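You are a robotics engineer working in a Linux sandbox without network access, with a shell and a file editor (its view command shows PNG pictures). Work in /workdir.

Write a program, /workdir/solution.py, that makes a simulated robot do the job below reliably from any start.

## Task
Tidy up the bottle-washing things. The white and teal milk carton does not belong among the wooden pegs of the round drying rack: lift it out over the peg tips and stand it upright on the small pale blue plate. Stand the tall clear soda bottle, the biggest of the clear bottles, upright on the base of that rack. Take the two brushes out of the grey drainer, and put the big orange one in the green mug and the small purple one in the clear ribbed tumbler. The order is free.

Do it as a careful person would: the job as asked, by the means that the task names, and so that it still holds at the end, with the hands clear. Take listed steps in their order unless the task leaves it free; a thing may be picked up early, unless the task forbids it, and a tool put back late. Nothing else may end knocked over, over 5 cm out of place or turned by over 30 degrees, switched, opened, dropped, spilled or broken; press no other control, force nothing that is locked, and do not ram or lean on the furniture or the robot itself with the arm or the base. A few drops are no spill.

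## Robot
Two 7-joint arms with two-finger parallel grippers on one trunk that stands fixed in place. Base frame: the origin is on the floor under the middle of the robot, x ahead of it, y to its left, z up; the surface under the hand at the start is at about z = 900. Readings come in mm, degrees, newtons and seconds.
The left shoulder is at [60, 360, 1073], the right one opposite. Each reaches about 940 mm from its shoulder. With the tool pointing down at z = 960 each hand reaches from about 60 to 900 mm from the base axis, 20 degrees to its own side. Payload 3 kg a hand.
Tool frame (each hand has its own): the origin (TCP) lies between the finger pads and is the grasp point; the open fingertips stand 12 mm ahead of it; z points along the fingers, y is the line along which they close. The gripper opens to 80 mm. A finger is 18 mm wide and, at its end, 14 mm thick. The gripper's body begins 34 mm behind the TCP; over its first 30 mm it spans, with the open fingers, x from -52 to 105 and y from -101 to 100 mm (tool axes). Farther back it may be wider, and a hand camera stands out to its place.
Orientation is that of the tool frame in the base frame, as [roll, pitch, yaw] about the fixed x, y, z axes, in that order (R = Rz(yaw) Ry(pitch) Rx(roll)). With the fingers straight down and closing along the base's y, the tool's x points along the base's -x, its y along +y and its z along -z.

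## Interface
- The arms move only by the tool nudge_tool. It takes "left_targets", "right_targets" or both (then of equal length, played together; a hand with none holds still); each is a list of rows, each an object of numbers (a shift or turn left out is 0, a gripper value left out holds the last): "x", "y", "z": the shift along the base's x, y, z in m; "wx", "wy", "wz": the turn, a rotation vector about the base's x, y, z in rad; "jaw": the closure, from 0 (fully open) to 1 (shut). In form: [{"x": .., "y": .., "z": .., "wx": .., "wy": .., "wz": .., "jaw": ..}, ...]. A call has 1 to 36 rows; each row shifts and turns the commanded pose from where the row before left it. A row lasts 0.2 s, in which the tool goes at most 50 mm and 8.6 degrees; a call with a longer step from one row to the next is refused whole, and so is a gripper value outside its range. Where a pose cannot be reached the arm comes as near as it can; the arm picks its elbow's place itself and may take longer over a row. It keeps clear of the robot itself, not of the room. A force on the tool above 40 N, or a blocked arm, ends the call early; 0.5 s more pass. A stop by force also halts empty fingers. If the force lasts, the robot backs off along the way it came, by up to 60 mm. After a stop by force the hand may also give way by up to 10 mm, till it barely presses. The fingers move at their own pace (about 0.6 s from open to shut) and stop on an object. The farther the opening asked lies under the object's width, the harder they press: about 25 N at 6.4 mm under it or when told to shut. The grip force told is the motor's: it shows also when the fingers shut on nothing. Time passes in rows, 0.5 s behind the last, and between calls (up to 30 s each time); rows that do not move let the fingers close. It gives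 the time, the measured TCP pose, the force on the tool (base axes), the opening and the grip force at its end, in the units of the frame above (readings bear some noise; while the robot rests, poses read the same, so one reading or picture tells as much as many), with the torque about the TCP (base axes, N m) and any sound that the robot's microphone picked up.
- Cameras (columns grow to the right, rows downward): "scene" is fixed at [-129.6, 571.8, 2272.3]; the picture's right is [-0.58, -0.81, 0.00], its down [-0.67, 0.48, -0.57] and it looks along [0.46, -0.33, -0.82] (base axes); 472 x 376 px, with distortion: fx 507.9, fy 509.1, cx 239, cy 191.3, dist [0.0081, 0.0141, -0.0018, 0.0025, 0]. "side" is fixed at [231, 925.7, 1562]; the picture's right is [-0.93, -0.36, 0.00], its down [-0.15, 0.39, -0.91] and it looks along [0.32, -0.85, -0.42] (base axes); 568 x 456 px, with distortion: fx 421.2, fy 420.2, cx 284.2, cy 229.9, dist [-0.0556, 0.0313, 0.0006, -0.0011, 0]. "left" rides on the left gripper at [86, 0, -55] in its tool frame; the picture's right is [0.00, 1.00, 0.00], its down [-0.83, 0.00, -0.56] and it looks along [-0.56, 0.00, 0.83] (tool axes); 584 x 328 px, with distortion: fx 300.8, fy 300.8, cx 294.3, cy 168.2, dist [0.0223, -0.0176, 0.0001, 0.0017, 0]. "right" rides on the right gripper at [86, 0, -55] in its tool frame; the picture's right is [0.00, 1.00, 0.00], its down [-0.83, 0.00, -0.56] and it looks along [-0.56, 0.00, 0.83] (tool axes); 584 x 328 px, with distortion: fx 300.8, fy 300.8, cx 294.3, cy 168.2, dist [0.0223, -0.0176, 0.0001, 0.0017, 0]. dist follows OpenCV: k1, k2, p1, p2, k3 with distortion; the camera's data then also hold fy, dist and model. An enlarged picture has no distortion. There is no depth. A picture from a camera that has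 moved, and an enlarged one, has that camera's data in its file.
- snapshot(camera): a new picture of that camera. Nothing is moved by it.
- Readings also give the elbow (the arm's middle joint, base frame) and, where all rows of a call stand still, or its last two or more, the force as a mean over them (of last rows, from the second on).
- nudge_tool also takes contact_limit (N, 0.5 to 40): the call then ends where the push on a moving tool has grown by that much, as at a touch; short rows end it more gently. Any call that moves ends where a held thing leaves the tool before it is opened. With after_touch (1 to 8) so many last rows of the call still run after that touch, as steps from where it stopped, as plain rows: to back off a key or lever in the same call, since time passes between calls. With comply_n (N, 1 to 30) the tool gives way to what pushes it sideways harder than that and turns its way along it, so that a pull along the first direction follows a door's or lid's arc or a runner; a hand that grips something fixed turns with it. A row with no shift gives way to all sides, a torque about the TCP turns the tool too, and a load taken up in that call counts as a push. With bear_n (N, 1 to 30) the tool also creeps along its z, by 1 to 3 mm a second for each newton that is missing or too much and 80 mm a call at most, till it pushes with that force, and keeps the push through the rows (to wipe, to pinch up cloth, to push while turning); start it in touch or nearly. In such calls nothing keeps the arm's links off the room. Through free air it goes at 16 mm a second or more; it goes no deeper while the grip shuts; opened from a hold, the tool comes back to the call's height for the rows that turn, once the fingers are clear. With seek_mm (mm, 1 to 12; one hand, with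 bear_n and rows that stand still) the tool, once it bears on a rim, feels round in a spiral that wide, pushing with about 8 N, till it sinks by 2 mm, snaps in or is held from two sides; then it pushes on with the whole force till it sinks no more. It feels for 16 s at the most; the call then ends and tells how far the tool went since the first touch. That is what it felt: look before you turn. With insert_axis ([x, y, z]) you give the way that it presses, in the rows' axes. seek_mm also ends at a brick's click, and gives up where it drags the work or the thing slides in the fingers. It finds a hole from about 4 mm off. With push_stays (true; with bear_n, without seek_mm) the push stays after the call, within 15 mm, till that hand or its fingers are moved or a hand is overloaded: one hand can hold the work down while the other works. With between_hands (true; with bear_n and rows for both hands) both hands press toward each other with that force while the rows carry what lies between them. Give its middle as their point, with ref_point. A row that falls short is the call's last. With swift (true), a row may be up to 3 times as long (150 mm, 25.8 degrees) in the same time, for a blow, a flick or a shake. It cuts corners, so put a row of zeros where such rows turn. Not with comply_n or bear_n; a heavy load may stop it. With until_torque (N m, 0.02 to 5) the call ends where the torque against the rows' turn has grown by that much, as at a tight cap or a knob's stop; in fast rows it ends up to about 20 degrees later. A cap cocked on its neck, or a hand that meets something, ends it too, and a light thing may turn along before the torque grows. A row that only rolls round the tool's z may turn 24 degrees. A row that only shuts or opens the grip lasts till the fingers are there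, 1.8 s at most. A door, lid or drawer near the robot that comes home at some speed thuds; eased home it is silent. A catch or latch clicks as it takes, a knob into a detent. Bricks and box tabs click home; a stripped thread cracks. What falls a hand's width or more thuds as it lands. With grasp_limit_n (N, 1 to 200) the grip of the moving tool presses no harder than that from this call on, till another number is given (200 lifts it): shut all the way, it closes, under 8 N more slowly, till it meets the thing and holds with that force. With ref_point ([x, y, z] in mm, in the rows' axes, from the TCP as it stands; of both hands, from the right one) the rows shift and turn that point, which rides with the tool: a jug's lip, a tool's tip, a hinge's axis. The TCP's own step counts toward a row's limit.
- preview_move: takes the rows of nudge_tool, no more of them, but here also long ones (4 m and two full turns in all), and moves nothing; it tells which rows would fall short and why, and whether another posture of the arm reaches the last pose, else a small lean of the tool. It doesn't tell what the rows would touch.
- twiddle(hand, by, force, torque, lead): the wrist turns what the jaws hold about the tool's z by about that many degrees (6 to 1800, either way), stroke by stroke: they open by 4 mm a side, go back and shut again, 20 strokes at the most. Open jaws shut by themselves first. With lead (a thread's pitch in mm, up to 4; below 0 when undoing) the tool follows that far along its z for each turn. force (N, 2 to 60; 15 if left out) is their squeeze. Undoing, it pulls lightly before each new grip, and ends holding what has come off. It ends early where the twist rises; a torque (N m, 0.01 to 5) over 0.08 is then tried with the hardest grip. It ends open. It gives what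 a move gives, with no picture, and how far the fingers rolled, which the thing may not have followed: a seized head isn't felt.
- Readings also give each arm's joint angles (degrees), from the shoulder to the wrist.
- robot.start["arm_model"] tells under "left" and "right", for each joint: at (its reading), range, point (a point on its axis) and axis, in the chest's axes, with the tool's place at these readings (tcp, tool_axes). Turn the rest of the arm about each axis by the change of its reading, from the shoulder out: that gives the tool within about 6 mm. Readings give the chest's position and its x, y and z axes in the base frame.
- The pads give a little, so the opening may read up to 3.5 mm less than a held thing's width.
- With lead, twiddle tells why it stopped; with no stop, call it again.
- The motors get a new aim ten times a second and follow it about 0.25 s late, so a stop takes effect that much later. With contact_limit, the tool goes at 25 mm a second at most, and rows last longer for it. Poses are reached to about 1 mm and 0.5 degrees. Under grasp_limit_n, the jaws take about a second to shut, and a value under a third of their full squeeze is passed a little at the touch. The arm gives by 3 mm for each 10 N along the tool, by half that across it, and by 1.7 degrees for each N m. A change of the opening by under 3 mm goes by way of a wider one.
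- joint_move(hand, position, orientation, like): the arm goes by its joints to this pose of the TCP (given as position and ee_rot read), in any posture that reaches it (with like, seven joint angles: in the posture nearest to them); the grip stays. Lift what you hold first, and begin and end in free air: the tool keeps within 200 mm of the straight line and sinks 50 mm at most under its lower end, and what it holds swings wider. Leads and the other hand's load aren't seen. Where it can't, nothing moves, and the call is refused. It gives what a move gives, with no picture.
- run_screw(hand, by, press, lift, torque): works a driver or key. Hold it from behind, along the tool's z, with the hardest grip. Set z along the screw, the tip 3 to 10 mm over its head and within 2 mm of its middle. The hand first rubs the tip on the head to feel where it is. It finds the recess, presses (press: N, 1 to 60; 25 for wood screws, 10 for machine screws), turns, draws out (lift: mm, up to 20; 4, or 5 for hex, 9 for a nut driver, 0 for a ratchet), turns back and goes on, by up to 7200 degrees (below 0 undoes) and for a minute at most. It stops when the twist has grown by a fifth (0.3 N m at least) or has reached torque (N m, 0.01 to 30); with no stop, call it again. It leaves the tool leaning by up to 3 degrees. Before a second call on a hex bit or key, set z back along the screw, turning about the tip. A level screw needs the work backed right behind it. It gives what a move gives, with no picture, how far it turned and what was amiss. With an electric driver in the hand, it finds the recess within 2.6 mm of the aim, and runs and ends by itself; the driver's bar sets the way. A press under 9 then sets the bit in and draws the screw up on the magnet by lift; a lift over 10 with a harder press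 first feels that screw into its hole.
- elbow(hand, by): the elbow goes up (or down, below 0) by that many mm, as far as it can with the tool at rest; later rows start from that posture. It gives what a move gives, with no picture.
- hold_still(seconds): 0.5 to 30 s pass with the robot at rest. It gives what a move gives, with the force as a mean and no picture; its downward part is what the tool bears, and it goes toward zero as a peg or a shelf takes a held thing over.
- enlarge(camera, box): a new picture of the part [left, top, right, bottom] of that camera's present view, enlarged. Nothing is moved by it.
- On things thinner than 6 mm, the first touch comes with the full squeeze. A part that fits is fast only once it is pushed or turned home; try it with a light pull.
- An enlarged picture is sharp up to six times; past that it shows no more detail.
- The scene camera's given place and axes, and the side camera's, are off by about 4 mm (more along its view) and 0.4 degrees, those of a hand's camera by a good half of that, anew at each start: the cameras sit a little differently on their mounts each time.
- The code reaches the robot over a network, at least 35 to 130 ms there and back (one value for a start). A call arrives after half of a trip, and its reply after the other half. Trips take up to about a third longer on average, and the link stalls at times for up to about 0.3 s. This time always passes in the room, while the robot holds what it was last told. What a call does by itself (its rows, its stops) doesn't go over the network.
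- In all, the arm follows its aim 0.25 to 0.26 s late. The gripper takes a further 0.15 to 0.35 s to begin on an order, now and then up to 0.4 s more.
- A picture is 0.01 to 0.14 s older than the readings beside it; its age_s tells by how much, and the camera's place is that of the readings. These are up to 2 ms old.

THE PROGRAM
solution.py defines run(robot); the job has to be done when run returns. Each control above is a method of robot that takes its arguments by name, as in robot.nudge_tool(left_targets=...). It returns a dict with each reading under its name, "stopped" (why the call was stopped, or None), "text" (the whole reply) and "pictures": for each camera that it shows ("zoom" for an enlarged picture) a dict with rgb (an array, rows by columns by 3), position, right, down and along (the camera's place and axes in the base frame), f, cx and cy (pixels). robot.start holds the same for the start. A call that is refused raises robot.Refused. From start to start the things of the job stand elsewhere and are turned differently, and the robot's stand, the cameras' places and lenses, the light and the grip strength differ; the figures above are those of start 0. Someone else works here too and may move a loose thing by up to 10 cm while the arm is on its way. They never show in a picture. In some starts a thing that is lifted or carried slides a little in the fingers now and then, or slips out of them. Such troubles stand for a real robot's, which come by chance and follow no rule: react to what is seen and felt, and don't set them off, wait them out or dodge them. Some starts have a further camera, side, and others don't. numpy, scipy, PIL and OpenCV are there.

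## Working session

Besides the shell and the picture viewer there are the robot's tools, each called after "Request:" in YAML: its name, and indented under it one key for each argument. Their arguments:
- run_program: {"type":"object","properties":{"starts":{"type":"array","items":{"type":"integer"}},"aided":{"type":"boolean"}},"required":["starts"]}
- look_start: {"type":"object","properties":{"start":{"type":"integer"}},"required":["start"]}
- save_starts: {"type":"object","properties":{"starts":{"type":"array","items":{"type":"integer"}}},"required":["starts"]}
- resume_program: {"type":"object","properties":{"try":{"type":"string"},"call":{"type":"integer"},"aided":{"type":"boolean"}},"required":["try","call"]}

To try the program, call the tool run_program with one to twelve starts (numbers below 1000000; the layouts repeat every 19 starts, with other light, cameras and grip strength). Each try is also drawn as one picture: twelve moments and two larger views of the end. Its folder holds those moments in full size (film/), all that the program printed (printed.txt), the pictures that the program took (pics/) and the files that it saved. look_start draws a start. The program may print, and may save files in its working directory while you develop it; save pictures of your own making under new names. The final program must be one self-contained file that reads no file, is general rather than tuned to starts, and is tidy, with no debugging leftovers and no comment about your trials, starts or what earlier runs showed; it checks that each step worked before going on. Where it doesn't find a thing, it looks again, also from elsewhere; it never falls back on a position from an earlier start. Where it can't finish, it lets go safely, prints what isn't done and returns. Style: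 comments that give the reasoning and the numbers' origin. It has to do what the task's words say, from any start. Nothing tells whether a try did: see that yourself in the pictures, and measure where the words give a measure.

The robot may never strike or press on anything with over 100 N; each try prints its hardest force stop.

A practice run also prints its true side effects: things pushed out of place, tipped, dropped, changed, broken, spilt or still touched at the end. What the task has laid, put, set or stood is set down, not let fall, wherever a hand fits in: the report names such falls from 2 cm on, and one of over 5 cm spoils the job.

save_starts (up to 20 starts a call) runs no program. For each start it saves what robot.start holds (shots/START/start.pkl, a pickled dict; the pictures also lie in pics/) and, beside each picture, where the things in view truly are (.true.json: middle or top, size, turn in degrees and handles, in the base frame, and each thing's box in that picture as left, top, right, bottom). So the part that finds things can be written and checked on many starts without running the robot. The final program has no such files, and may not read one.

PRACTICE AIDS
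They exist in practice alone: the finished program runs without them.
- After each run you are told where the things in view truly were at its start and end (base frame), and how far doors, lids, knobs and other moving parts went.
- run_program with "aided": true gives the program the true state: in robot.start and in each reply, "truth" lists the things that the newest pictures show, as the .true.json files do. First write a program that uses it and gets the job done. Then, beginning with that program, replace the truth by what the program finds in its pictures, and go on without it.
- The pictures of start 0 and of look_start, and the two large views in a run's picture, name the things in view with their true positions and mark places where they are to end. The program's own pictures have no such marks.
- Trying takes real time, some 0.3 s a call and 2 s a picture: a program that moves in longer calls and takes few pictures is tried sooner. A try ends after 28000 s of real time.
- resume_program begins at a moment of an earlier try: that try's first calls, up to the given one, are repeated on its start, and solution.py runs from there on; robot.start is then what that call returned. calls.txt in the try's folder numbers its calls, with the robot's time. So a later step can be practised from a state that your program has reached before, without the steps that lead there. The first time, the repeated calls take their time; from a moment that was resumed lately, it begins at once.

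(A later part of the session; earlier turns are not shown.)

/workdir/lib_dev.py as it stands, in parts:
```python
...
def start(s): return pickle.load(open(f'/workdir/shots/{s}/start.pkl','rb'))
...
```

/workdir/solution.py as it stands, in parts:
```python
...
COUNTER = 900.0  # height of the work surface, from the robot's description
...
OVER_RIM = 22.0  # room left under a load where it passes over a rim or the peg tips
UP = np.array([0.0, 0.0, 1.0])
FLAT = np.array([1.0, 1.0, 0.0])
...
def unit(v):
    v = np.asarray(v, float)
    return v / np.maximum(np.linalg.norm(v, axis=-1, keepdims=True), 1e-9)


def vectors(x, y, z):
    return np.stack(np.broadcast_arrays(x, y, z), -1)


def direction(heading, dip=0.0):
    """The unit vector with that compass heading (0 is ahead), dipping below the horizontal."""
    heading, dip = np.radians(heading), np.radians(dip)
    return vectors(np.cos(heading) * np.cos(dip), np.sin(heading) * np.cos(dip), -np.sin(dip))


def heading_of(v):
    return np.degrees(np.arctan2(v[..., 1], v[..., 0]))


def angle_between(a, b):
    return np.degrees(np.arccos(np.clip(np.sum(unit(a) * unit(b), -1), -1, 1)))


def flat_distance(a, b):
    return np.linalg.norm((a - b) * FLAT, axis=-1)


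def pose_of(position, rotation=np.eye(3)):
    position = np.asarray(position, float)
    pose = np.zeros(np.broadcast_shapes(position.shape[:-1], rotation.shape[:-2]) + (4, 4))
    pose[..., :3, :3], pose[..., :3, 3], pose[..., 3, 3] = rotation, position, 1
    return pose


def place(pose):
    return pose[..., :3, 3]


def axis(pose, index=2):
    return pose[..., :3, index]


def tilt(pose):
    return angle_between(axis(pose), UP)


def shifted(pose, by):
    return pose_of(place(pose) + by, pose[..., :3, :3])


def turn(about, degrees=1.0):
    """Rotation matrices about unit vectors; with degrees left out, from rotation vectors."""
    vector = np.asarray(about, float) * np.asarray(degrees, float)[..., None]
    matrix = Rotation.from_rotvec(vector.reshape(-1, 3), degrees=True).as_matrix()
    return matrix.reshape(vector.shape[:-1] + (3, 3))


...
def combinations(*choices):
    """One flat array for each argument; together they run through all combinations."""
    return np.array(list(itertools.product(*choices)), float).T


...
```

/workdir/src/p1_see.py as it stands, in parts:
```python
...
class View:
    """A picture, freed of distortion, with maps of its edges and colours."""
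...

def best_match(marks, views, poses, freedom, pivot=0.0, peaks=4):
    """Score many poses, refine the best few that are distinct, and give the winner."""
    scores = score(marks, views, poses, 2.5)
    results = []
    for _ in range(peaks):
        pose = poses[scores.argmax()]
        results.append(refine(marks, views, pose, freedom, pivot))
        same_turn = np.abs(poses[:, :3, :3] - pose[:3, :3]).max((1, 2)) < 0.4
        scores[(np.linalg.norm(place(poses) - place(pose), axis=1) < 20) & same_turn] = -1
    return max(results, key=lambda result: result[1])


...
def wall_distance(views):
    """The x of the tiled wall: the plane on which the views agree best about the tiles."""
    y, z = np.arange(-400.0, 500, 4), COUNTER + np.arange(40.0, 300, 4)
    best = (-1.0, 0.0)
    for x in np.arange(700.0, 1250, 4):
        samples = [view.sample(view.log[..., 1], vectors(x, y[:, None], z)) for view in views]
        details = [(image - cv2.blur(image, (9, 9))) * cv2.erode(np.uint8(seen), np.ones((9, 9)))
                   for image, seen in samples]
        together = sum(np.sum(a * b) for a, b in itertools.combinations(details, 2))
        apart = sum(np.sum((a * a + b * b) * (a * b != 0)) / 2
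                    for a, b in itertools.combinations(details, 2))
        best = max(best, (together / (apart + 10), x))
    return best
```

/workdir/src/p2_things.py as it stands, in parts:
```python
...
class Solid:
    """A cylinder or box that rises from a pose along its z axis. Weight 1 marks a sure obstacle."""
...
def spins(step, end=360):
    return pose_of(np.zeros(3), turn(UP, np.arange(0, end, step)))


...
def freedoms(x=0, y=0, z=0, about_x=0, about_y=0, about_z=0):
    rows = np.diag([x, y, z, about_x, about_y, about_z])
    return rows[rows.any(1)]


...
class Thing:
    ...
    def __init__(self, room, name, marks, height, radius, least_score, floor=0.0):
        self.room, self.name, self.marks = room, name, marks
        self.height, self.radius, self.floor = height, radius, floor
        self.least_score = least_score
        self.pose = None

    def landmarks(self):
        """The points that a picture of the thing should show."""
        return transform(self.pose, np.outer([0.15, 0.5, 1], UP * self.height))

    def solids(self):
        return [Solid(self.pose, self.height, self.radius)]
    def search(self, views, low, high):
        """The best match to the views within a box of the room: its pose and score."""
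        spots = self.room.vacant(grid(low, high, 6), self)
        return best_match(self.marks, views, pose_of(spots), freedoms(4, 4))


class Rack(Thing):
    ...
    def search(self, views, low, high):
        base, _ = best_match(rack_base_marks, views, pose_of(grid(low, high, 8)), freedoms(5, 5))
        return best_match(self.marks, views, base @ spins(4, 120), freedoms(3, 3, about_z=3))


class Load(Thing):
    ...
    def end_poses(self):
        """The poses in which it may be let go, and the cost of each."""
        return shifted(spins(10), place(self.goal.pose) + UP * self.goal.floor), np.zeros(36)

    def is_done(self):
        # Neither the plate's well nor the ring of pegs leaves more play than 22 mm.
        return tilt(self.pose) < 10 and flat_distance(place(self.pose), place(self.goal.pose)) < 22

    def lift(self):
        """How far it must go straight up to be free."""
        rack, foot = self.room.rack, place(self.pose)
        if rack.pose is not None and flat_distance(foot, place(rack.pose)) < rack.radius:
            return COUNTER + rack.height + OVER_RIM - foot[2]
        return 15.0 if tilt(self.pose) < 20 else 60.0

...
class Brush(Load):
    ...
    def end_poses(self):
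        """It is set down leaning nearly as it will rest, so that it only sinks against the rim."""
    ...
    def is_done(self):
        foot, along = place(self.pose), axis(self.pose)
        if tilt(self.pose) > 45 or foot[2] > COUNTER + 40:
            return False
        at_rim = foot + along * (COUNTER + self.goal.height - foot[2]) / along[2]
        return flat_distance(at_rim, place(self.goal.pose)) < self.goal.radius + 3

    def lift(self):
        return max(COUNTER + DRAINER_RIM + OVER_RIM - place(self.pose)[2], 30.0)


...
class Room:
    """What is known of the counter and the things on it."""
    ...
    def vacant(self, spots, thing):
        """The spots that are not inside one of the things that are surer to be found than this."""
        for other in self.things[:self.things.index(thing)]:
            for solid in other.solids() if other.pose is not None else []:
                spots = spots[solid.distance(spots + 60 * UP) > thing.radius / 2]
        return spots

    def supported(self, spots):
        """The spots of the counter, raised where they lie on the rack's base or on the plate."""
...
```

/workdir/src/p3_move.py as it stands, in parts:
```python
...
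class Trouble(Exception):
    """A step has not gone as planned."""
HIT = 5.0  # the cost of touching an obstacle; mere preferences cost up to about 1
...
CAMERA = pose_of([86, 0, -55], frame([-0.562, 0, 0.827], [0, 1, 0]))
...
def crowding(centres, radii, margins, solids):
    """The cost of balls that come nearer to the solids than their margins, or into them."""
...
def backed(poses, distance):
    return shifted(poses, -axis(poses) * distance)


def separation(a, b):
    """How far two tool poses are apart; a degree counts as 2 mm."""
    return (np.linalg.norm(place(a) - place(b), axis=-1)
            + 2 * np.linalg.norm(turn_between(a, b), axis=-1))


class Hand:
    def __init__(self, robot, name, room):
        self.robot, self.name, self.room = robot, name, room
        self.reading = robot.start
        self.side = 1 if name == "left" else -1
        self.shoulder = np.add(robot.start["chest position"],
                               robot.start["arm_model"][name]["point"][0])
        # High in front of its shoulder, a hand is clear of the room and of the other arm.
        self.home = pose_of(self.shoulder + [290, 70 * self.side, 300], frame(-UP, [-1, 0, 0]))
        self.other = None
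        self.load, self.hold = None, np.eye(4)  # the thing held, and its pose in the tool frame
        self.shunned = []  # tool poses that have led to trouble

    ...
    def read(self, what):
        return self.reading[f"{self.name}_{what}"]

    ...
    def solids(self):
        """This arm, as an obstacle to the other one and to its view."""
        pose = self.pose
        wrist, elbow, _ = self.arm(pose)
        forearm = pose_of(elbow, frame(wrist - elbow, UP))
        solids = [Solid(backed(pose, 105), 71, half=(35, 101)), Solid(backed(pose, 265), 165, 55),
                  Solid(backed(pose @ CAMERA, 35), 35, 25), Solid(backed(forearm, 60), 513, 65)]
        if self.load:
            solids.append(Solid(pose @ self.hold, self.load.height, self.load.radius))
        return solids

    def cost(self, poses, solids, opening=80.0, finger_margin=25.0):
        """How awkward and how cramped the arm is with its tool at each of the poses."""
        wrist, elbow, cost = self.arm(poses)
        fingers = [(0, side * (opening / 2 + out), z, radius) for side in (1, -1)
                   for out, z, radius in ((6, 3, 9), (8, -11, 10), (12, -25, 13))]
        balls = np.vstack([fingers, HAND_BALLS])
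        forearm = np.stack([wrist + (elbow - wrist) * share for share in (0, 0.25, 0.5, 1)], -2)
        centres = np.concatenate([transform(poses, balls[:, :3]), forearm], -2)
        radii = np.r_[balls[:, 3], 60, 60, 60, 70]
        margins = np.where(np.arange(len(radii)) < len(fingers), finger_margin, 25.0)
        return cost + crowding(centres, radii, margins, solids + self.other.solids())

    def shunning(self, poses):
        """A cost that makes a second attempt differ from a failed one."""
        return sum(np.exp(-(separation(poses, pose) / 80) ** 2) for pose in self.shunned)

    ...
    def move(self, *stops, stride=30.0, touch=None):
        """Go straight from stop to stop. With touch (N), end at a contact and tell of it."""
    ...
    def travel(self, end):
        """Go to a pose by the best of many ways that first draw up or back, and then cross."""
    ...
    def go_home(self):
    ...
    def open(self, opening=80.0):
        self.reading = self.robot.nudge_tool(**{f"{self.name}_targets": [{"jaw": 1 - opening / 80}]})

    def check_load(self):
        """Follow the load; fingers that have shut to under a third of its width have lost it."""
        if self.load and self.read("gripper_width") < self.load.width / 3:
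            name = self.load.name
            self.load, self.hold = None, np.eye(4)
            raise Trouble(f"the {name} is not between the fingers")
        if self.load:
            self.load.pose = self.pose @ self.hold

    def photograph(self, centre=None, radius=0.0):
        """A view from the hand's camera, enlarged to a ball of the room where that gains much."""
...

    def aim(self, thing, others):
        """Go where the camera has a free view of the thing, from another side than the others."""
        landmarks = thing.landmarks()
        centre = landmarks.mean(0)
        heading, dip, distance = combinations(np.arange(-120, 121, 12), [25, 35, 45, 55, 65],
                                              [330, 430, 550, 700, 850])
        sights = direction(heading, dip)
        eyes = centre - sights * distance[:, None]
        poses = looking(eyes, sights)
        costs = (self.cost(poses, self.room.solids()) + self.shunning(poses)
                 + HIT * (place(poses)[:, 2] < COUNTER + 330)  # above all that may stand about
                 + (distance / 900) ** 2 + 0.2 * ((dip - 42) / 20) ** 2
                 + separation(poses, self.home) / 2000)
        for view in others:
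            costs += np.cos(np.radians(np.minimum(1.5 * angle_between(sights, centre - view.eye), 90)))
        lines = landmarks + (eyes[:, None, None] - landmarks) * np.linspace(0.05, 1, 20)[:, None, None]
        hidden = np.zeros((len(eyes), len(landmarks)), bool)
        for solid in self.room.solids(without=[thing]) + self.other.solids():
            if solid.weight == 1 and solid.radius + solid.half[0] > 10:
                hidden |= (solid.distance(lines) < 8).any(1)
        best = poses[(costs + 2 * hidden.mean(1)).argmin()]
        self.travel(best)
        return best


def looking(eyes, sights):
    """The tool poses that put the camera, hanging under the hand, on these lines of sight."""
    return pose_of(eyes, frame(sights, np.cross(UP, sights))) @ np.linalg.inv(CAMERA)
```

```bash
cd /workdir && cat > src/p4_job.py <<'E'


# --------------------------------------------------------------------------------------- job

# Hand, camera place, heading and dip of the survey pictures. The places are near the trunk and as
# high as the hands start. Between them the pictures show all of the counter within reach twice.
SURVEY = [("left", (190, 200, 1440), 0, 62), ("right", (190, -260, 1440), -5, 62),
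          ("right", (190, -460, 1440), 5, 62), ("left", (370, 170, 1340), 0, 40),
          ("left", (350, 400, 1370), -10, 42), ("right", (350, -180, 1380), 15, 42)]
STRAY = 130.0  # a thing is sought this far round its last place: someone may move it by 100 mm
STAND_OFF = 70.0  # the hand waits this far before a grasp while the thing is looked at again


class Job:
    def __init__(self, robot):
        self.room = Room()
        left, right = self.hands = [Hand(robot, name, self.room) for name in ("left", "right")]
        left.other, right.other = right, left
        self.overview = []

    def free_hands(self, busy):
        return [hand for hand in self.hands if hand is not busy]

    def survey(self, busy=None):
        """Take new pictures of the whole counter."""
        self.overview = []
        for name, eye, heading, dip in SURVEY:
            for hand in self.free_hands(busy):
                if hand.name == name:
                    hand.travel(looking(np.array(eye, float), direction(heading, dip)))
                    self.overview.append(hand.photograph())
        for hand in self.free_hands(busy):
            hand.go_home()

    def guess(self, thing):
        """Take the best match in the survey pictures as the place to look for a thing."""
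        pose, _ = thing.search(self.overview, [170, -720], [self.room.wall - 25, 720])
        thing.pose = thing.pose if pose is None else pose

    def get_bearings(self):
        self.survey()
        self.room.wall = wall_distance(self.overview)
        for thing in self.room.things:
            self.guess(thing)

    def look(self, thing, busy=None):
        """Look at a thing's last place from two sides; tell whether it was seen near there.

        A busy hand stays where it is. If it is empty, it faces the thing and gives one of the
        views; if it holds something, that is measured too.
        """
        centre, load = thing.landmarks().mean(0), busy and busy.load
        radius = np.ptp(thing.landmarks()[:, 2]) / 2 + STRAY
        views, load_views, viewpoints = [], [], []
        eyes = [place(busy.pose @ CAMERA)] if busy and not load else []
        for hand in self.free_hands(busy) * (2 if load else 1):
            viewpoints.append((hand, hand.aim([thing, load] if load else [thing], eyes)))
            views.append(hand.photograph(centre, radius))
            eyes.append(views[-1].eye)
            if load:
                load_views.append(hand.photograph(load.middle(), load.height / 2 + 40))
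        if busy:
            (load_views if load else views).append(busy.photograph())
        for hand in self.free_hands(busy):
            hand.go_home()
        if load:
            busy.measure_hold(load_views)
        pose, quality = thing.search(views, centre - STRAY, centre + STRAY)
        if quality >= thing.least_score:
            thing.pose = pose
            return True
        for hand, viewpoint in viewpoints:
            hand.shunned.append(viewpoint)
        return False

    def find(self, thing, busy=None):
        """Look where it was, then from other sides, then all over the counter, place by place."""
        thing.not_at = []
        for attempt in range(6):
            if attempt == 2:
                self.survey(busy)
            if attempt >= 3 and thing.pose is not None:
                thing.not_at.append(thing.landmarks().mean(0))
            if attempt >= 2:
                self.guess(thing)
            if thing.pose is not None and self.look(thing, busy):
                return
        raise Trouble(f"the {thing.name} is not to be seen")

    def end_costs(self, hand, thing, grips):
        """Tool poses for letting go (end poses by grips), the rise above them, and their costs."""
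        ends, costs = thing.end_poses()
        tools = ends[:, None] @ grips
        rise = UP * (COUNTER + thing.goal.height + OVER_RIM - place(ends[0])[2])
        solids = self.room.solids(without=[thing])
        return tools, rise, (costs[:, None] + hand.shunning(tools)
                             + hand.cost(tools, solids, thing.opening, 8.0)
                             + hand.cost(shifted(tools, rise), solids))

    def choose_grasp(self, thing, hands, ready=False):
        """The hand and grasp that leave most room, both for taking the thing and setting it down.

        A hand that is ready before the thing keeps to the grasp nearest to it, if that will do.
        """
        grasps = thing.pose @ spins(thing.symmetry)[:, None] @ thing.grips
        solids = self.room.solids(without=[thing])
        options = []
        for hand in hands:
            costs = (thing.grip_costs + self.end_costs(hand, thing, thing.grips)[2].min(0)
                     + hand.cost(grasps, solids, thing.opening, 8.0) + hand.shunning(grasps)
                     + hand.cost(shifted(grasps, UP * thing.lift()), solids, thing.width, 8.0)
                     + ready * separation(backed(grasps, STAND_OFF), hand.pose) / 50)
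            best = np.unravel_index(costs.argmin(), costs.shape)
            options.append((costs[best], hand, grasps[best]))
        cost, hand, grasp = min(options, key=lambda option: option[0])
        if cost > 4 * HIT:
            raise Trouble(f"there is no room to take hold of the {thing.name}")
        return hand, grasp

    def take(self, thing):
        """Pick a thing up; gives the hand that holds it."""
        hand, grasp = self.choose_grasp(thing, self.hands)
        try:
            for _ in range(4):
                hand.travel(backed(grasp, STAND_OFF))
                self.find(thing, busy=hand)
                _, grasp = self.choose_grasp(thing, [hand], ready=True)
                if separation(backed(grasp, STAND_OFF), hand.pose) < 45:
                    break
            else:
                raise Trouble(f"the {thing.name} does not stay where it was seen")
            hand.open(thing.opening)
            hand.move(backed(grasp, STAND_OFF - 10))
            if hand.move(grasp, touch=4) and separation(hand.pose, grasp) > 9:
                raise Trouble(f"the fingers met something on the way to the {thing.name}")
            hand.seize(thing, np.linalg.inv(grasp) @ thing.pose)
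            hand.move(shifted(hand.pose, UP * thing.lift()), stride=15)
        except Trouble:
            hand.shunned.append(grasp)
            raise
        return hand

    def set_down(self, hand):
        """Carry the load over its goal, look at both, and lower it till it touches."""
        thing, end = hand.load, None
        for _ in range(6):
            tools, rise, costs = self.end_costs(hand, thing, np.linalg.inv(hand.hold)[None])
            looked = end is not None
            if looked:
                costs += separation(shifted(tools, rise), hand.pose) / 50
            end = tools[costs.argmin(), 0]
            above = shifted(end, rise)
            if looked and separation(above, hand.pose) < 60:
                hand.move(above, stride=15)
                # Aim 12 mm too low, so that the touch ends the move and not the estimate.
                hand.move(shifted(end, -12 * UP), touch=3)
                if place(hand.pose)[2] < place(end)[2] + 20:
                    return hand.let_go()
                print(f"The {thing.name} met something on its way down.")
                hand.shunned.append(end)
                hand.move(above, stride=15)
            else:
                hand.carry(above)
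            self.find(thing.goal, busy=hand)
        raise Trouble(f"the {thing.name} does not go in")

    def withdraw(self):
        """Bring both hands home, after putting down whatever they still hold."""
        for hand in self.hands:
            try:
                hand.withdraw()
            except (Trouble, hand.robot.Refused) as trouble:
                print(f"While withdrawing: {trouble}.")

    def tidy(self, thing):
        """Bring a thing to its goal unless it is there; tell whether it was seen there at last."""
        for attempts_left in (4, 3, 2, 1, 0):
            try:
                self.find(thing.goal)
                self.find(thing)
                if thing.is_done() or not attempts_left:
                    return thing.is_done()
                self.set_down(self.take(thing))
            except (Trouble, self.hands[0].robot.Refused) as trouble:
                print(f"Trouble with the {thing.name}: {trouble}.")
            self.withdraw()
        return False


def run(robot):
    job = Job(robot)
    room = job.room
    job.get_bearings()
    # The orange brush leans over the purple one, and the carton takes the bottle's place.
    for thing in (room.big_brush, room.small_brush, room.carton, room.bottle):
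        print(thing.name, "done" if job.tidy(thing) else "NOT done")
E
python - <<'E'
p='/workdir/src/p3_move.py'; s=open(p).read()
s=s.replace('''    def check_load(self):''','''    def seize(self, thing, hold):
        self.open(0.0)
        self.load, self.hold, self.taken_at = thing, hold, self.pose
        self.check_load()
        if abs(self.read("gripper_width") - thing.width) > 7:
            raise Trouble(f"what the fingers hold is not as wide as the {thing.name}")

    def let_go(self):
        self.open(self.load.opening)
        self.load, self.hold = None, np.eye(4)

    def withdraw(self):
        if self.load:
            try:
                rise = max(place(self.pose)[2] - place(self.taken_at)[2], 0)
                if flat_distance(place(self.pose), place(self.taken_at)) > 10:
                    self.travel(shifted(self.taken_at, UP * rise))
                self.move(shifted(self.taken_at, -12 * UP), touch=3)
            finally:
                if self.load:
                    self.let_go()
        if place(self.pose)[2] < COUNTER + 300:
            self.move(backed(self.pose, 80), stride=15)
        self.go_home()
        self.open()

    def carry(self, end):
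        """Travel with a load. One that is still near the counter stays there until it is close
        to its goal, since it would topple if it slipped from higher up."""
        foot, goal = place(self.load.pose), place(end @ self.hold)
        way = flat_distance(foot, goal) - 170
        if foot[2] < COUNTER + 30 and tilt(self.load.pose) < 20 and way > 0:
            self.travel(shifted(self.pose, unit((goal - foot) * FLAT) * way))
        self.travel(end)

    def measure_hold(self, views):
        """See how the load sits now. Between flat pads it can only slide and swing in their plane."""
        thing, tool = self.load, self.pose
        x, z, swing = combinations(np.arange(-24, 25, 4), np.arange(-24, 25, 4), np.arange(-60, 61, 3))
        poses = tool @ pose_of(vectors(x, 0, z), turn([0, 1, 0], swing)) @ self.hold
        freedom = (freedoms(3, 1, 3, 0.3, 2, 0.3).reshape(-1, 2, 3) @ tool[:3, :3].T).reshape(-1, 6)
        pose, quality = best_match(thing.marks, views, poses, freedom, np.linalg.norm(place(self.hold)))
        if quality >= thing.least_score:
            self.hold, thing.pose = np.linalg.inv(tool) @ pose, pose

    def check_load(self):''')
s=s.replace('''        self.shunned = []''','''        self.taken_at = None  # the tool's pose when it took that thing
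        self.shunned = []''')
a=s.index('    def aim(self, thing, others):'); b=s.index('def looking')
s=s[:a]+'''    def aim(self, things, other_eyes):
        """Go where the camera has a free view of the things, from another side than other eyes."""
        landmarks = np.vstack([thing.landmarks() for thing in things])
        centre = landmarks.mean(0)
        heading, dip, distance = combinations(np.arange(-120, 121, 12), [25, 35, 45, 55, 65],
                                              [330, 430, 550, 700, 850])
        sights = direction(heading, dip)
        eyes = centre - sights * distance[:, None]
        poses = looking(eyes, sights)
        costs = (self.cost(poses, self.room.solids()) + self.shunning(poses)
                 + HIT * (place(poses)[:, 2] < COUNTER + 330)  # above all that may stand about
                 + (distance / 900) ** 2 + 0.2 * ((dip - 42) / 20) ** 2
                 + separation(poses, self.home) / 2000)
        for eye in other_eyes:
            costs += np.cos(np.radians(np.minimum(1.5 * angle_between(sights, centre - eye), 90)))
        lines = landmarks + (eyes[:, None, None] - landmarks) * np.linspace(0.05, 1, 20)[:, None, None]
        hidden = np.zeros((len(eyes), len(landmarks)), bool)
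        for solid in self.room.solids(without=things) + self.other.solids():
            if solid.weight == 1 and solid.radius + solid.half[0] > 10:
                hidden |= (solid.distance(lines) < 8).any(1)
        best = poses[(costs + 2 * hidden.mean(1)).argmin()]
        self.travel(best)
        return best


'''+s[b:]
s=s.replace('''        solids = [Solid(backed(pose, 105), 71, half=(35, 101)), Solid(backed(pose, 265), 165, 55),
                  Solid(backed(pose @ CAMERA, 35), 35, 25), Solid(backed(forearm, 60), 513, 65)]
        if self.load:
            solids.append(Solid(pose @ self.hold, self.load.height, self.load.radius))
        return solids''','''        return [Solid(backed(pose, 105), 71, half=(35, 101)), Solid(backed(pose, 265), 165, 55),
                Solid(backed(pose @ CAMERA, 35), 35, 25), Solid(backed(forearm, 60), 513, 65)]''')
s=s.replace('''        return cost + crowding(centres, radii, margins, solids + self.other.solids())''','''        return (cost + crowding(centres, radii, margins, solids)
                + crowding(centres, radii + 20, 50.0, self.other.solids()))''')
open(p,'w').write(s)
p='/workdir/src/p1_see.py'; s=open(p).read()
s=s.replace('''        best = max(best, (together / (apart + 10), x))
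    return best''','''        best = max(best, (together / (apart + 10), x))
    return best[1]''')
s=s.replace("peaks=4):","peaks=6):")
open(p,'w').write(s)
p='/workdir/src/p2_things.py'; s=open(p).read()
s=s.replace('''        self.pose = None

    def landmarks''','''        self.pose = None
        self.not_at = []  # places where it seemed to be from afar, but was not

    def middle(self):
        return place(self.pose) + axis(self.pose) * self.height / 2

    def landmarks''')
s=s.replace('''                spots = spots[solid.distance(spots + 60 * UP) > thing.radius / 2]
''','''                spots = spots[solid.distance(spots + 60 * UP) > thing.radius / 2]
        for spot in thing.not_at:
            spots = spots[flat_distance(spots, spot) > 50]
''')
open(p,'w').write(s)
E
cat > dev_wrap.py <<'E'


# ---- development wrapper: logs, saves views
import pickle, time as _time, traceback
NAMES={'drying rack':'bottle drying rack','plate':'dessert plate','mug':'green plastic mug','tumbler':'ribbed tumbler','milk carton':'milk carton','soda bottle':'soda bottle','orange brush':'bottle brush','purple brush':'teat brush'}
TR={}; CNT=[0,0,0.]
HELP=False
class Spy:
    def __init__(s,r): s.r=r; s.start=r.start; s.Refused=r.Refused; s.upd(r.start)
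    def upd(s,x):
        for t in x.get('truth') or []:
            o=TR.get(t['name'])
            if o and 'tilt' in t and (np.linalg.norm(np.array(o['centre'])-t['centre'])>4 or abs(o['tilt']-t['tilt'])>2): print('      true',t['name'],np.int32(t['centre']),int(t['yaw']),t['tilt'])
            TR[t['name']]=t
    def __getattr__(s,n):
        f=getattr(s.r,n)
        def g(**k):
            x=f(**k); CNT[0]+=1; s.upd(x); CNT[2]=x.get('time',CNT[2])
            if n in('nudge_tool','joint_move'):
                h=k.get('hand') or [a for a in k if 'targets' in a][0][:-8]
                R=Rotation.from_euler('xyz',x[h+'_ee_rot'],degrees=True).as_matrix()
                print('   ',CNT[0],n[0],h[0],'t%.0f'%x['time'],np.int32(x[h+'_position']),'p%d h%d'%(90-angle_between(R[:,2],-UP),heading_of(R[:,2]-R[:,0])),'F',np.round(x[h+'_ft_force']).astype(int),'w',x[h+'_gripper_width'],'q',np.int32(x[h+'_joint angles']),x['stopped'] or '',x.get('heard') or '')
            if n=='preview_move' and any('short' in a for a in x): print('   ',CNT[0],'SHORT',x['text'][:300])
            return x
        return g
_vi=View.__init__
def _init(s,p):
    _vi(s,p); s.pic=p
View.__init__=_init
def _err(th,p):
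    t=TR.get(NAMES[th.name])
    if p is None: return 'none',99
    m=place(p)+axis(p)*th.height/2
    if not t: return f'at {np.int32(m)} tilt {tilt(p):.0f}',0
    e=m-t['centre']+(direction(t['yaw'])*19 if th.name=='mug' else 0)
    return f'err {e.round().astype(int)} tilt {tilt(p):.0f}/{t["tilt"]}',np.linalg.norm(e)
def _wrap(th):
    f=th.search
    def g(views,low,high):
        t0=_time.process_time(); p,q=f(views,low,high); CNT[1]+=1; txt,e=_err(th,p)
        kind='guess' if high[1]-low[1]>600 else 'look'
        print(' ',kind,CNT[1],th.name,'%.2f'%q,txt,'%.1fs'%(_time.process_time()-t0),'BAD' if kind=='look' and (e>12 or q<th.least_score) else '')
        if kind=='look' or th.name=='tumbler' or CNT[1]>8: pickle.dump(dict(name=th.name,kind=kind,pics=[v.pic for v in views],low=low,high=high,truth=dict(TR),pose=p,q=q,known={o.name:o.pose for o in th.room.things},wall=th.room.wall),open('s%02d.pkl'%CNT[1],'wb'))
        return p,q
    th.search=g
_ri=Room.__init__
def _rinit(s):
    _ri(s)
    for th in s.things: _wrap(th)
Room.__init__=_rinit
_mh=Hand.measure_hold
_bm=best_match; LAST=[0]
def best_match(*a,**k):
    r=_bm(*a,**k); LAST[0]=r[1]; return r
def _measure(s,views):
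    h0=s.hold; _mh(s,views); CNT[1]+=1
    print('  hold',CNT[1],s.load.name,'%.2f'%LAST[0],'before',_err(s.load,s.pose@h0)[0],'after',_err(s.load,s.pose@s.hold)[0],'foot shift',np.int32(place(s.hold)-place(h0)))
    pickle.dump(dict(name=s.load.name,kind='hold',pics=[v.pic for v in views],tool=s.pose,hold=h0,truth=dict(TR),pose=s.pose@s.hold,q=LAST[0]),open('s%02d.pkl'%CNT[1],'wb'))
Hand.measure_hold=_measure
_run=run
def run(robot):
    try: _run(Spy(robot))
    except Exception: print('CRASH',traceback.format_exc())
    print(' '*3000)
E
cat > mk.sh <<'E'
cd /workdir; if [ "$1" = final ]; then cat src/p[0-4]*.py > solution.py; else cat src/p[0-4]*.py dev_wrap.py > solution.py; fi; python -c "import ast;ast.parse(open('solution.py').read())"; wc -l solution.py
E
sh mk.sh
```

```text
1267 solution.py
```

Request:
run_program:
  starts: [0,13]
  aided: true

```text
start 0: the program ran to its end; ended at 490 s after 321 calls; force stops 0; side effects: none; picture: runs/012_start0/film.png
truly, at the start (base frame, mm): milk carton middle [500.0, -100.0, 1017.0], turned -37.0 degrees; dessert plate middle [361.0, 142.0, 909.0], turned 83.0 degrees; soda bottle middle [404.0, -438.0, 1012.0], turned 84.0 degrees; bottle drying rack middle [500.0, -100.0, 1000.0], turned -90.0 degrees; bottle brush middle [784.0, 425.0, 1020.0], turned -90.0 degrees; green plastic mug middle [792.0, 12.0, 959.0], turned 90.0 degrees; teat brush middle [764.0, 440.0, 990.0], turned -90.0 degrees; ribbed tumbler middle [840.0, 77.0, 968.0], turned -90.0 degrees; blue baby bottle teat middle [580.0, -345.0, 1061.0], turned -90.0 degrees; pink baby bottle teat middle [575.0, -435.0, 1061.0], turned -90.0 degrees
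truly, at the end (base frame, mm): milk carton middle [360.0, 139.0, 1000.0], turned 59.0 degrees; dessert plate middle [360.0, 139.0, 909.0], turned 81.0 degrees; soda bottle middle [500.0, -97.0, 1034.0], turned 134.0 degrees; bottle drying rack middle [500.0, -96.0, 1000.0], turned -91.0 degrees; bottle brush middle [765.0, -23.0, 1014.0], turned -129.0 degrees; green plastic mug middle [792.0, 12.0, 959.0], turned 90.0 degrees; teat brush middle [840.0, 89.0, 987.0], turned -88.0 degrees; ribbed tumbler middle [840.0, 77.0, 968.0], turned -90.0 degrees; pink baby bottle teat middle [575.0, -435.0, 1061.0], turned -90.0 degrees; blue baby bottle teat middle [580.0, -345.0, 1061.0], turned -90.0 degrees; steam steriliser lid middle [684.0, -620.0, 1152.0], turned to -0.0 degrees (shut 0.0, open 88.0)
truly, parts that move: dish soap bottle pump slides from 0 (shut) to 14 (open) mm: -0 at the start, -0 to -0 on the way, -0 at the end; steam steriliser lid turns from 0 (shut) to 88 (open) degrees: -0 at the start, -0 to -0 on the way, -0 at the end; kitchen tap spout turns from 0 (shut) to 75 (open) degrees: 0 at the start, 0 to 0 on the way, 0 at the end; kitchen tap lever turns from 0 (shut) to 28 (open) degrees: -0 at the start, -0 to -0 on the way, -0 at the end; bottle warmer dial turns from 0 (shut) to 110 (open) degrees: 0 at the start, 0 to 0 on the way, 0 at the end; steam steriliser start button slides from 0 (shut) to 3 (open) mm: -0 at the start, -0 to -0 on the way, -0 at the end

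start 13: the program ran to its end; ended at 626 s after 389 calls; force stops 0; side effects: none; picture: runs/012_start13/film.png
truly, at the start (base frame, mm): milk carton middle [600.0, -200.0, 1017.0], turned -37.0 degrees; dessert plate middle [463.0, 43.0, 909.0], turned 63.0 degrees; soda bottle middle [469.0, -373.0, 1012.0], turned -133.0 degrees; bottle drying rack middle [600.0, -200.0, 1000.0], turned -90.0 degrees; bottle brush middle [884.0, 325.0, 1020.0], turned -90.0 degrees; green plastic mug middle [892.0, -87.0, 959.0], turned 90.0 degrees; teat brush middle [864.0, 340.0, 990.0], turned -90.0 degrees; ribbed tumbler middle [827.0, 28.0, 968.0], turned -89.0 degrees
truly, at the end (base frame, mm): milk carton middle [462.0, 40.0, 1000.0], turned 50.0 degrees; dessert plate middle [462.0, 40.0, 909.0], turned 63.0 degrees; soda bottle middle [572.0, -196.0, 1034.0], turned -113.0 degrees; bottle drying rack middle [572.0, -196.0, 1000.0], turned -114.0 degrees; bottle brush middle [860.0, -109.0, 1014.0], turned -100.0 degrees; green plastic mug middle [892.0, -87.0, 959.0], turned 90.0 degrees; teat brush middle [820.0, 37.0, 987.0], turned -97.0 degrees; ribbed tumbler middle [827.0, 28.0, 968.0], turned -89.0 degrees
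truly, parts that move: dish soap bottle pump slides from 0 (shut) to 14 (open) mm: -0 at the start, -0 to -0 on the way, -0 at the end; bottle warmer dial turns from 0 (shut) to 110 (open) degrees: 0 at the start, 0 to 0 on the way, 0 at the end; kitchen tap spout turns from 0 (shut) to 75 (open) degrees: 0 at the start, 0 to 0 on the way, 0 at the end; kitchen tap lever turns from 0 (shut) to 28 (open) degrees: -0 at the start, -0 to -0 on the way, -0 at the end
```

```bash
cd /workdir; cat > lg.sh <<'E'
# usage: lg.sh RUNDIR  (perception lines only)
grep -v '^    [0-9]* [nj] ' /workdir/runs/$1/printed.txt | sed 's/  */ /g' | cut -c1-200
E
cat > la.sh <<'E'
sed 's/  */ /g; s/\[ /[/g' /workdir/runs/$1/printed.txt | cut -c1-190
E
sh lg.sh 012_start13
```

```text
 guess 1 drying rack 0.50 err [-5 -1 0] tilt 0/0 2.3s 
 guess 2 plate 0.81 err [-3 -3 0] tilt 0/0 1.6s 
 guess 3 mug 0.54 err [-3 -3 0] tilt 0/0 1.9s 
 guess 4 milk carton 0.55 err [-4 0 0] tilt 0/0 2.5s 
 guess 5 soda bottle 0.67 err [1 1 0] tilt 0/0 2.3s 
 guess 6 tumbler 0.42 err [-2 -3 0] tilt 0/0 2.1s 
 guess 7 orange brush 0.50 err [ 19 -20 9] tilt 36/38 4.8s 
 guess 8 purple brush 0.62 err [ 1 -2 3] tilt 37/35 4.8s 
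 look 9 mug 0.69 err [-2 -2 0] tilt 0/0 0.3s 
 look 10 orange brush 0.69 err [ 4 -5 0] tilt 36/38 1.5s 
 look 11 orange brush 0.72 err [10 -5 2] tilt 37/38 1.5s 
 true bottle brush [ 885 326 1150] -90 39
 true bottle brush [ 858 -115 1149] -110 23
 hold 12 orange brush 0.63 before err [ 8 -9 2] tilt 24/23 after err [-2 -1 0] tilt 23/23 foot shift [ 16 -2 -26]
 look 13 mug 0.79 err [-1 0 0] tilt 0/0 0.2s 
 true bottle brush [ 867 -103 1154] -111 24
 hold 14 orange brush 0.60 before err [-1 -3 1] tilt 24/23 after err [-4 -1 3] tilt 23/23 foot shift [ 0 1 -5]
 look 15 mug 0.71 err [0 0 0] tilt 0/0 0.3s 
 true bottle brush [ 867 -106 1148] -113 23
 true bottle brush [ 866 -106 1022] -114 23
 true bottle brush [ 860 -109 1014] -100 32
 look 16 mug 0.64 err [-3 -2 0] tilt 0/0 0.2s 
 look 17 orange brush 0.72 err [-4 -3 1] tilt 31/32 1.3s 
orange brush done
 look 18 tumbler 0.60 err [-2 -2 0] tilt 0/0 0.3s 
 look 19 purple brush 0.76 err [-5 -3 5] tilt 36/35 1.1s 
 look 20 purple brush 0.73 err [-3 -5 4] tilt 35/35 1.4s 
 true teat brush [ 864 340 1112] -90 35
 true teat brush [ 828 29 1132] -96 11
 hold 21 purple brush 0.53 before err [-5 3 9] tilt 12/11 after err [-3 0 1] tilt 11/11 foot shift [ 5 -1 6]
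 look 22 tumbler 0.55 err [-1 1 0] tilt 0/0 0.3s 
 true teat brush [ 824 33 1139] -96 12
 true teat brush [825 33 988] -96 12
 true teat brush [820 37 987] -97 16
 look 23 tumbler 0.54 err [-1 -2 0] tilt 0/0 0.3s 
 look 24 purple brush 0.71 err [-5 -3 5] tilt 17/16 1.1s 
purple brush done
 look 25 plate 0.76 err [-6 0 0] tilt 0/0 0.2s 
 look 26 milk carton 0.51 err [-4 0 0] tilt 0/0 1.1s 
 look 27 milk carton 0.47 err [-1 1 0] tilt 0/0 1.0s 
 true milk carton [ 600 -199 1218] -37 0
 true milk carton [ 460 42 1037] 49 1
 224 SHORT left hand would fall short: row 9 (row 9: the arm would meet the other arm; short by 11.0 mm and 3.0 degrees; no clear posture reaches the last pose from here; it does with the tool turned 
 225 SHORT left hand would fall short: row 10 (row 10: the arm would meet the other arm; short by 4.0 mm and 1.0 degrees; no clear posture reaches the last pose from here; it does with the tool turned
 226 SHORT left hand would fall short: row 10, 11 (row 10: the arm would meet the other arm; short by 14.0 mm and 0.0 degrees; no clear posture reaches the last pose from here; it does with the tool t
 227 SHORT left hand would fall short: row 10 (row 10: the arm would meet the other arm; short by 4.0 mm and 1.0 degrees; no clear posture reaches the last pose from here; it does with the tool turned
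Trouble with the milk carton: the left hand has no free way.
 true milk carton [ 586 -190 1035] -35 14
 true bottle drying rack [ 575 -196 1009] -114 6
 true milk carton [ 578 -181 1017] -40 0
 true bottle drying rack [ 572 -197 1000] -114 0
 look 28 plate 0.80 err [-5 0 0] tilt 0/0 0.3s 
 look 29 milk carton 0.55 err [-2 -2 0] tilt 0/0 1.0s 
 look 30 milk carton 0.46 err [-2 -2 0] tilt 0/0 1.0s 
 true milk carton [ 577 -185 1215] -40 1
 true milk carton [ 464 54 1035] 50 7
 hold 31 milk carton 0.38 before err [-6 -7 0] tilt 0/7 after err [-4 0 0] tilt 7/7 foot shift [-17 2 0]
 look 32 plate 0.54 err [-2 4 0] tilt 0/0 0.3s 
 true milk carton [ 465 46 1037] 50 0
 true milk carton [ 464 46 1005] 50 0
 true milk carton [ 462 40 1000] 50 0
 look 33 plate 0.50 err [-9 5 0] tilt 0/0 0.2s 
 look 34 milk carton 0.41 err [-3 -3 4] tilt 0/0 1.0s 
milk carton done
 look 35 drying rack 0.72 err [-3 -2 0] tilt 0/0 0.6s 
 look 36 soda bottle 0.47 err [-2 -1 0] tilt 0/0 0.3s 
 look 37 soda bottle 0.45 err [-2 0 0] tilt 0/0 0.3s 
 true soda bottle [ 469 -372 1028] -133 0
 true soda bottle [ 485 -345 1028] -133 0
 true soda bottle [ 569 -199 1238] -113 1
 hold 38 soda bottle 0.39 before err [-2 0 -2] tilt 0/1 after err [-4 0 1] tilt 0/1 foot shift [ 1 0 -2]
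 look 39 drying rack 0.68 err [-4 0 0] tilt 0/0 0.6s 
 true soda bottle [ 572 -197 1233] -113 1
 true soda bottle [ 572 -196 1055] -113 0
 true soda bottle [ 572 -196 1035] -113 0
 look 40 drying rack 0.63 err [-3 -2 0] tilt 0/0 0.5s 
 look 41 soda bottle 0.48 err [-2 -2 0] tilt 0/0 0.2s 
soda bottle done
 
```

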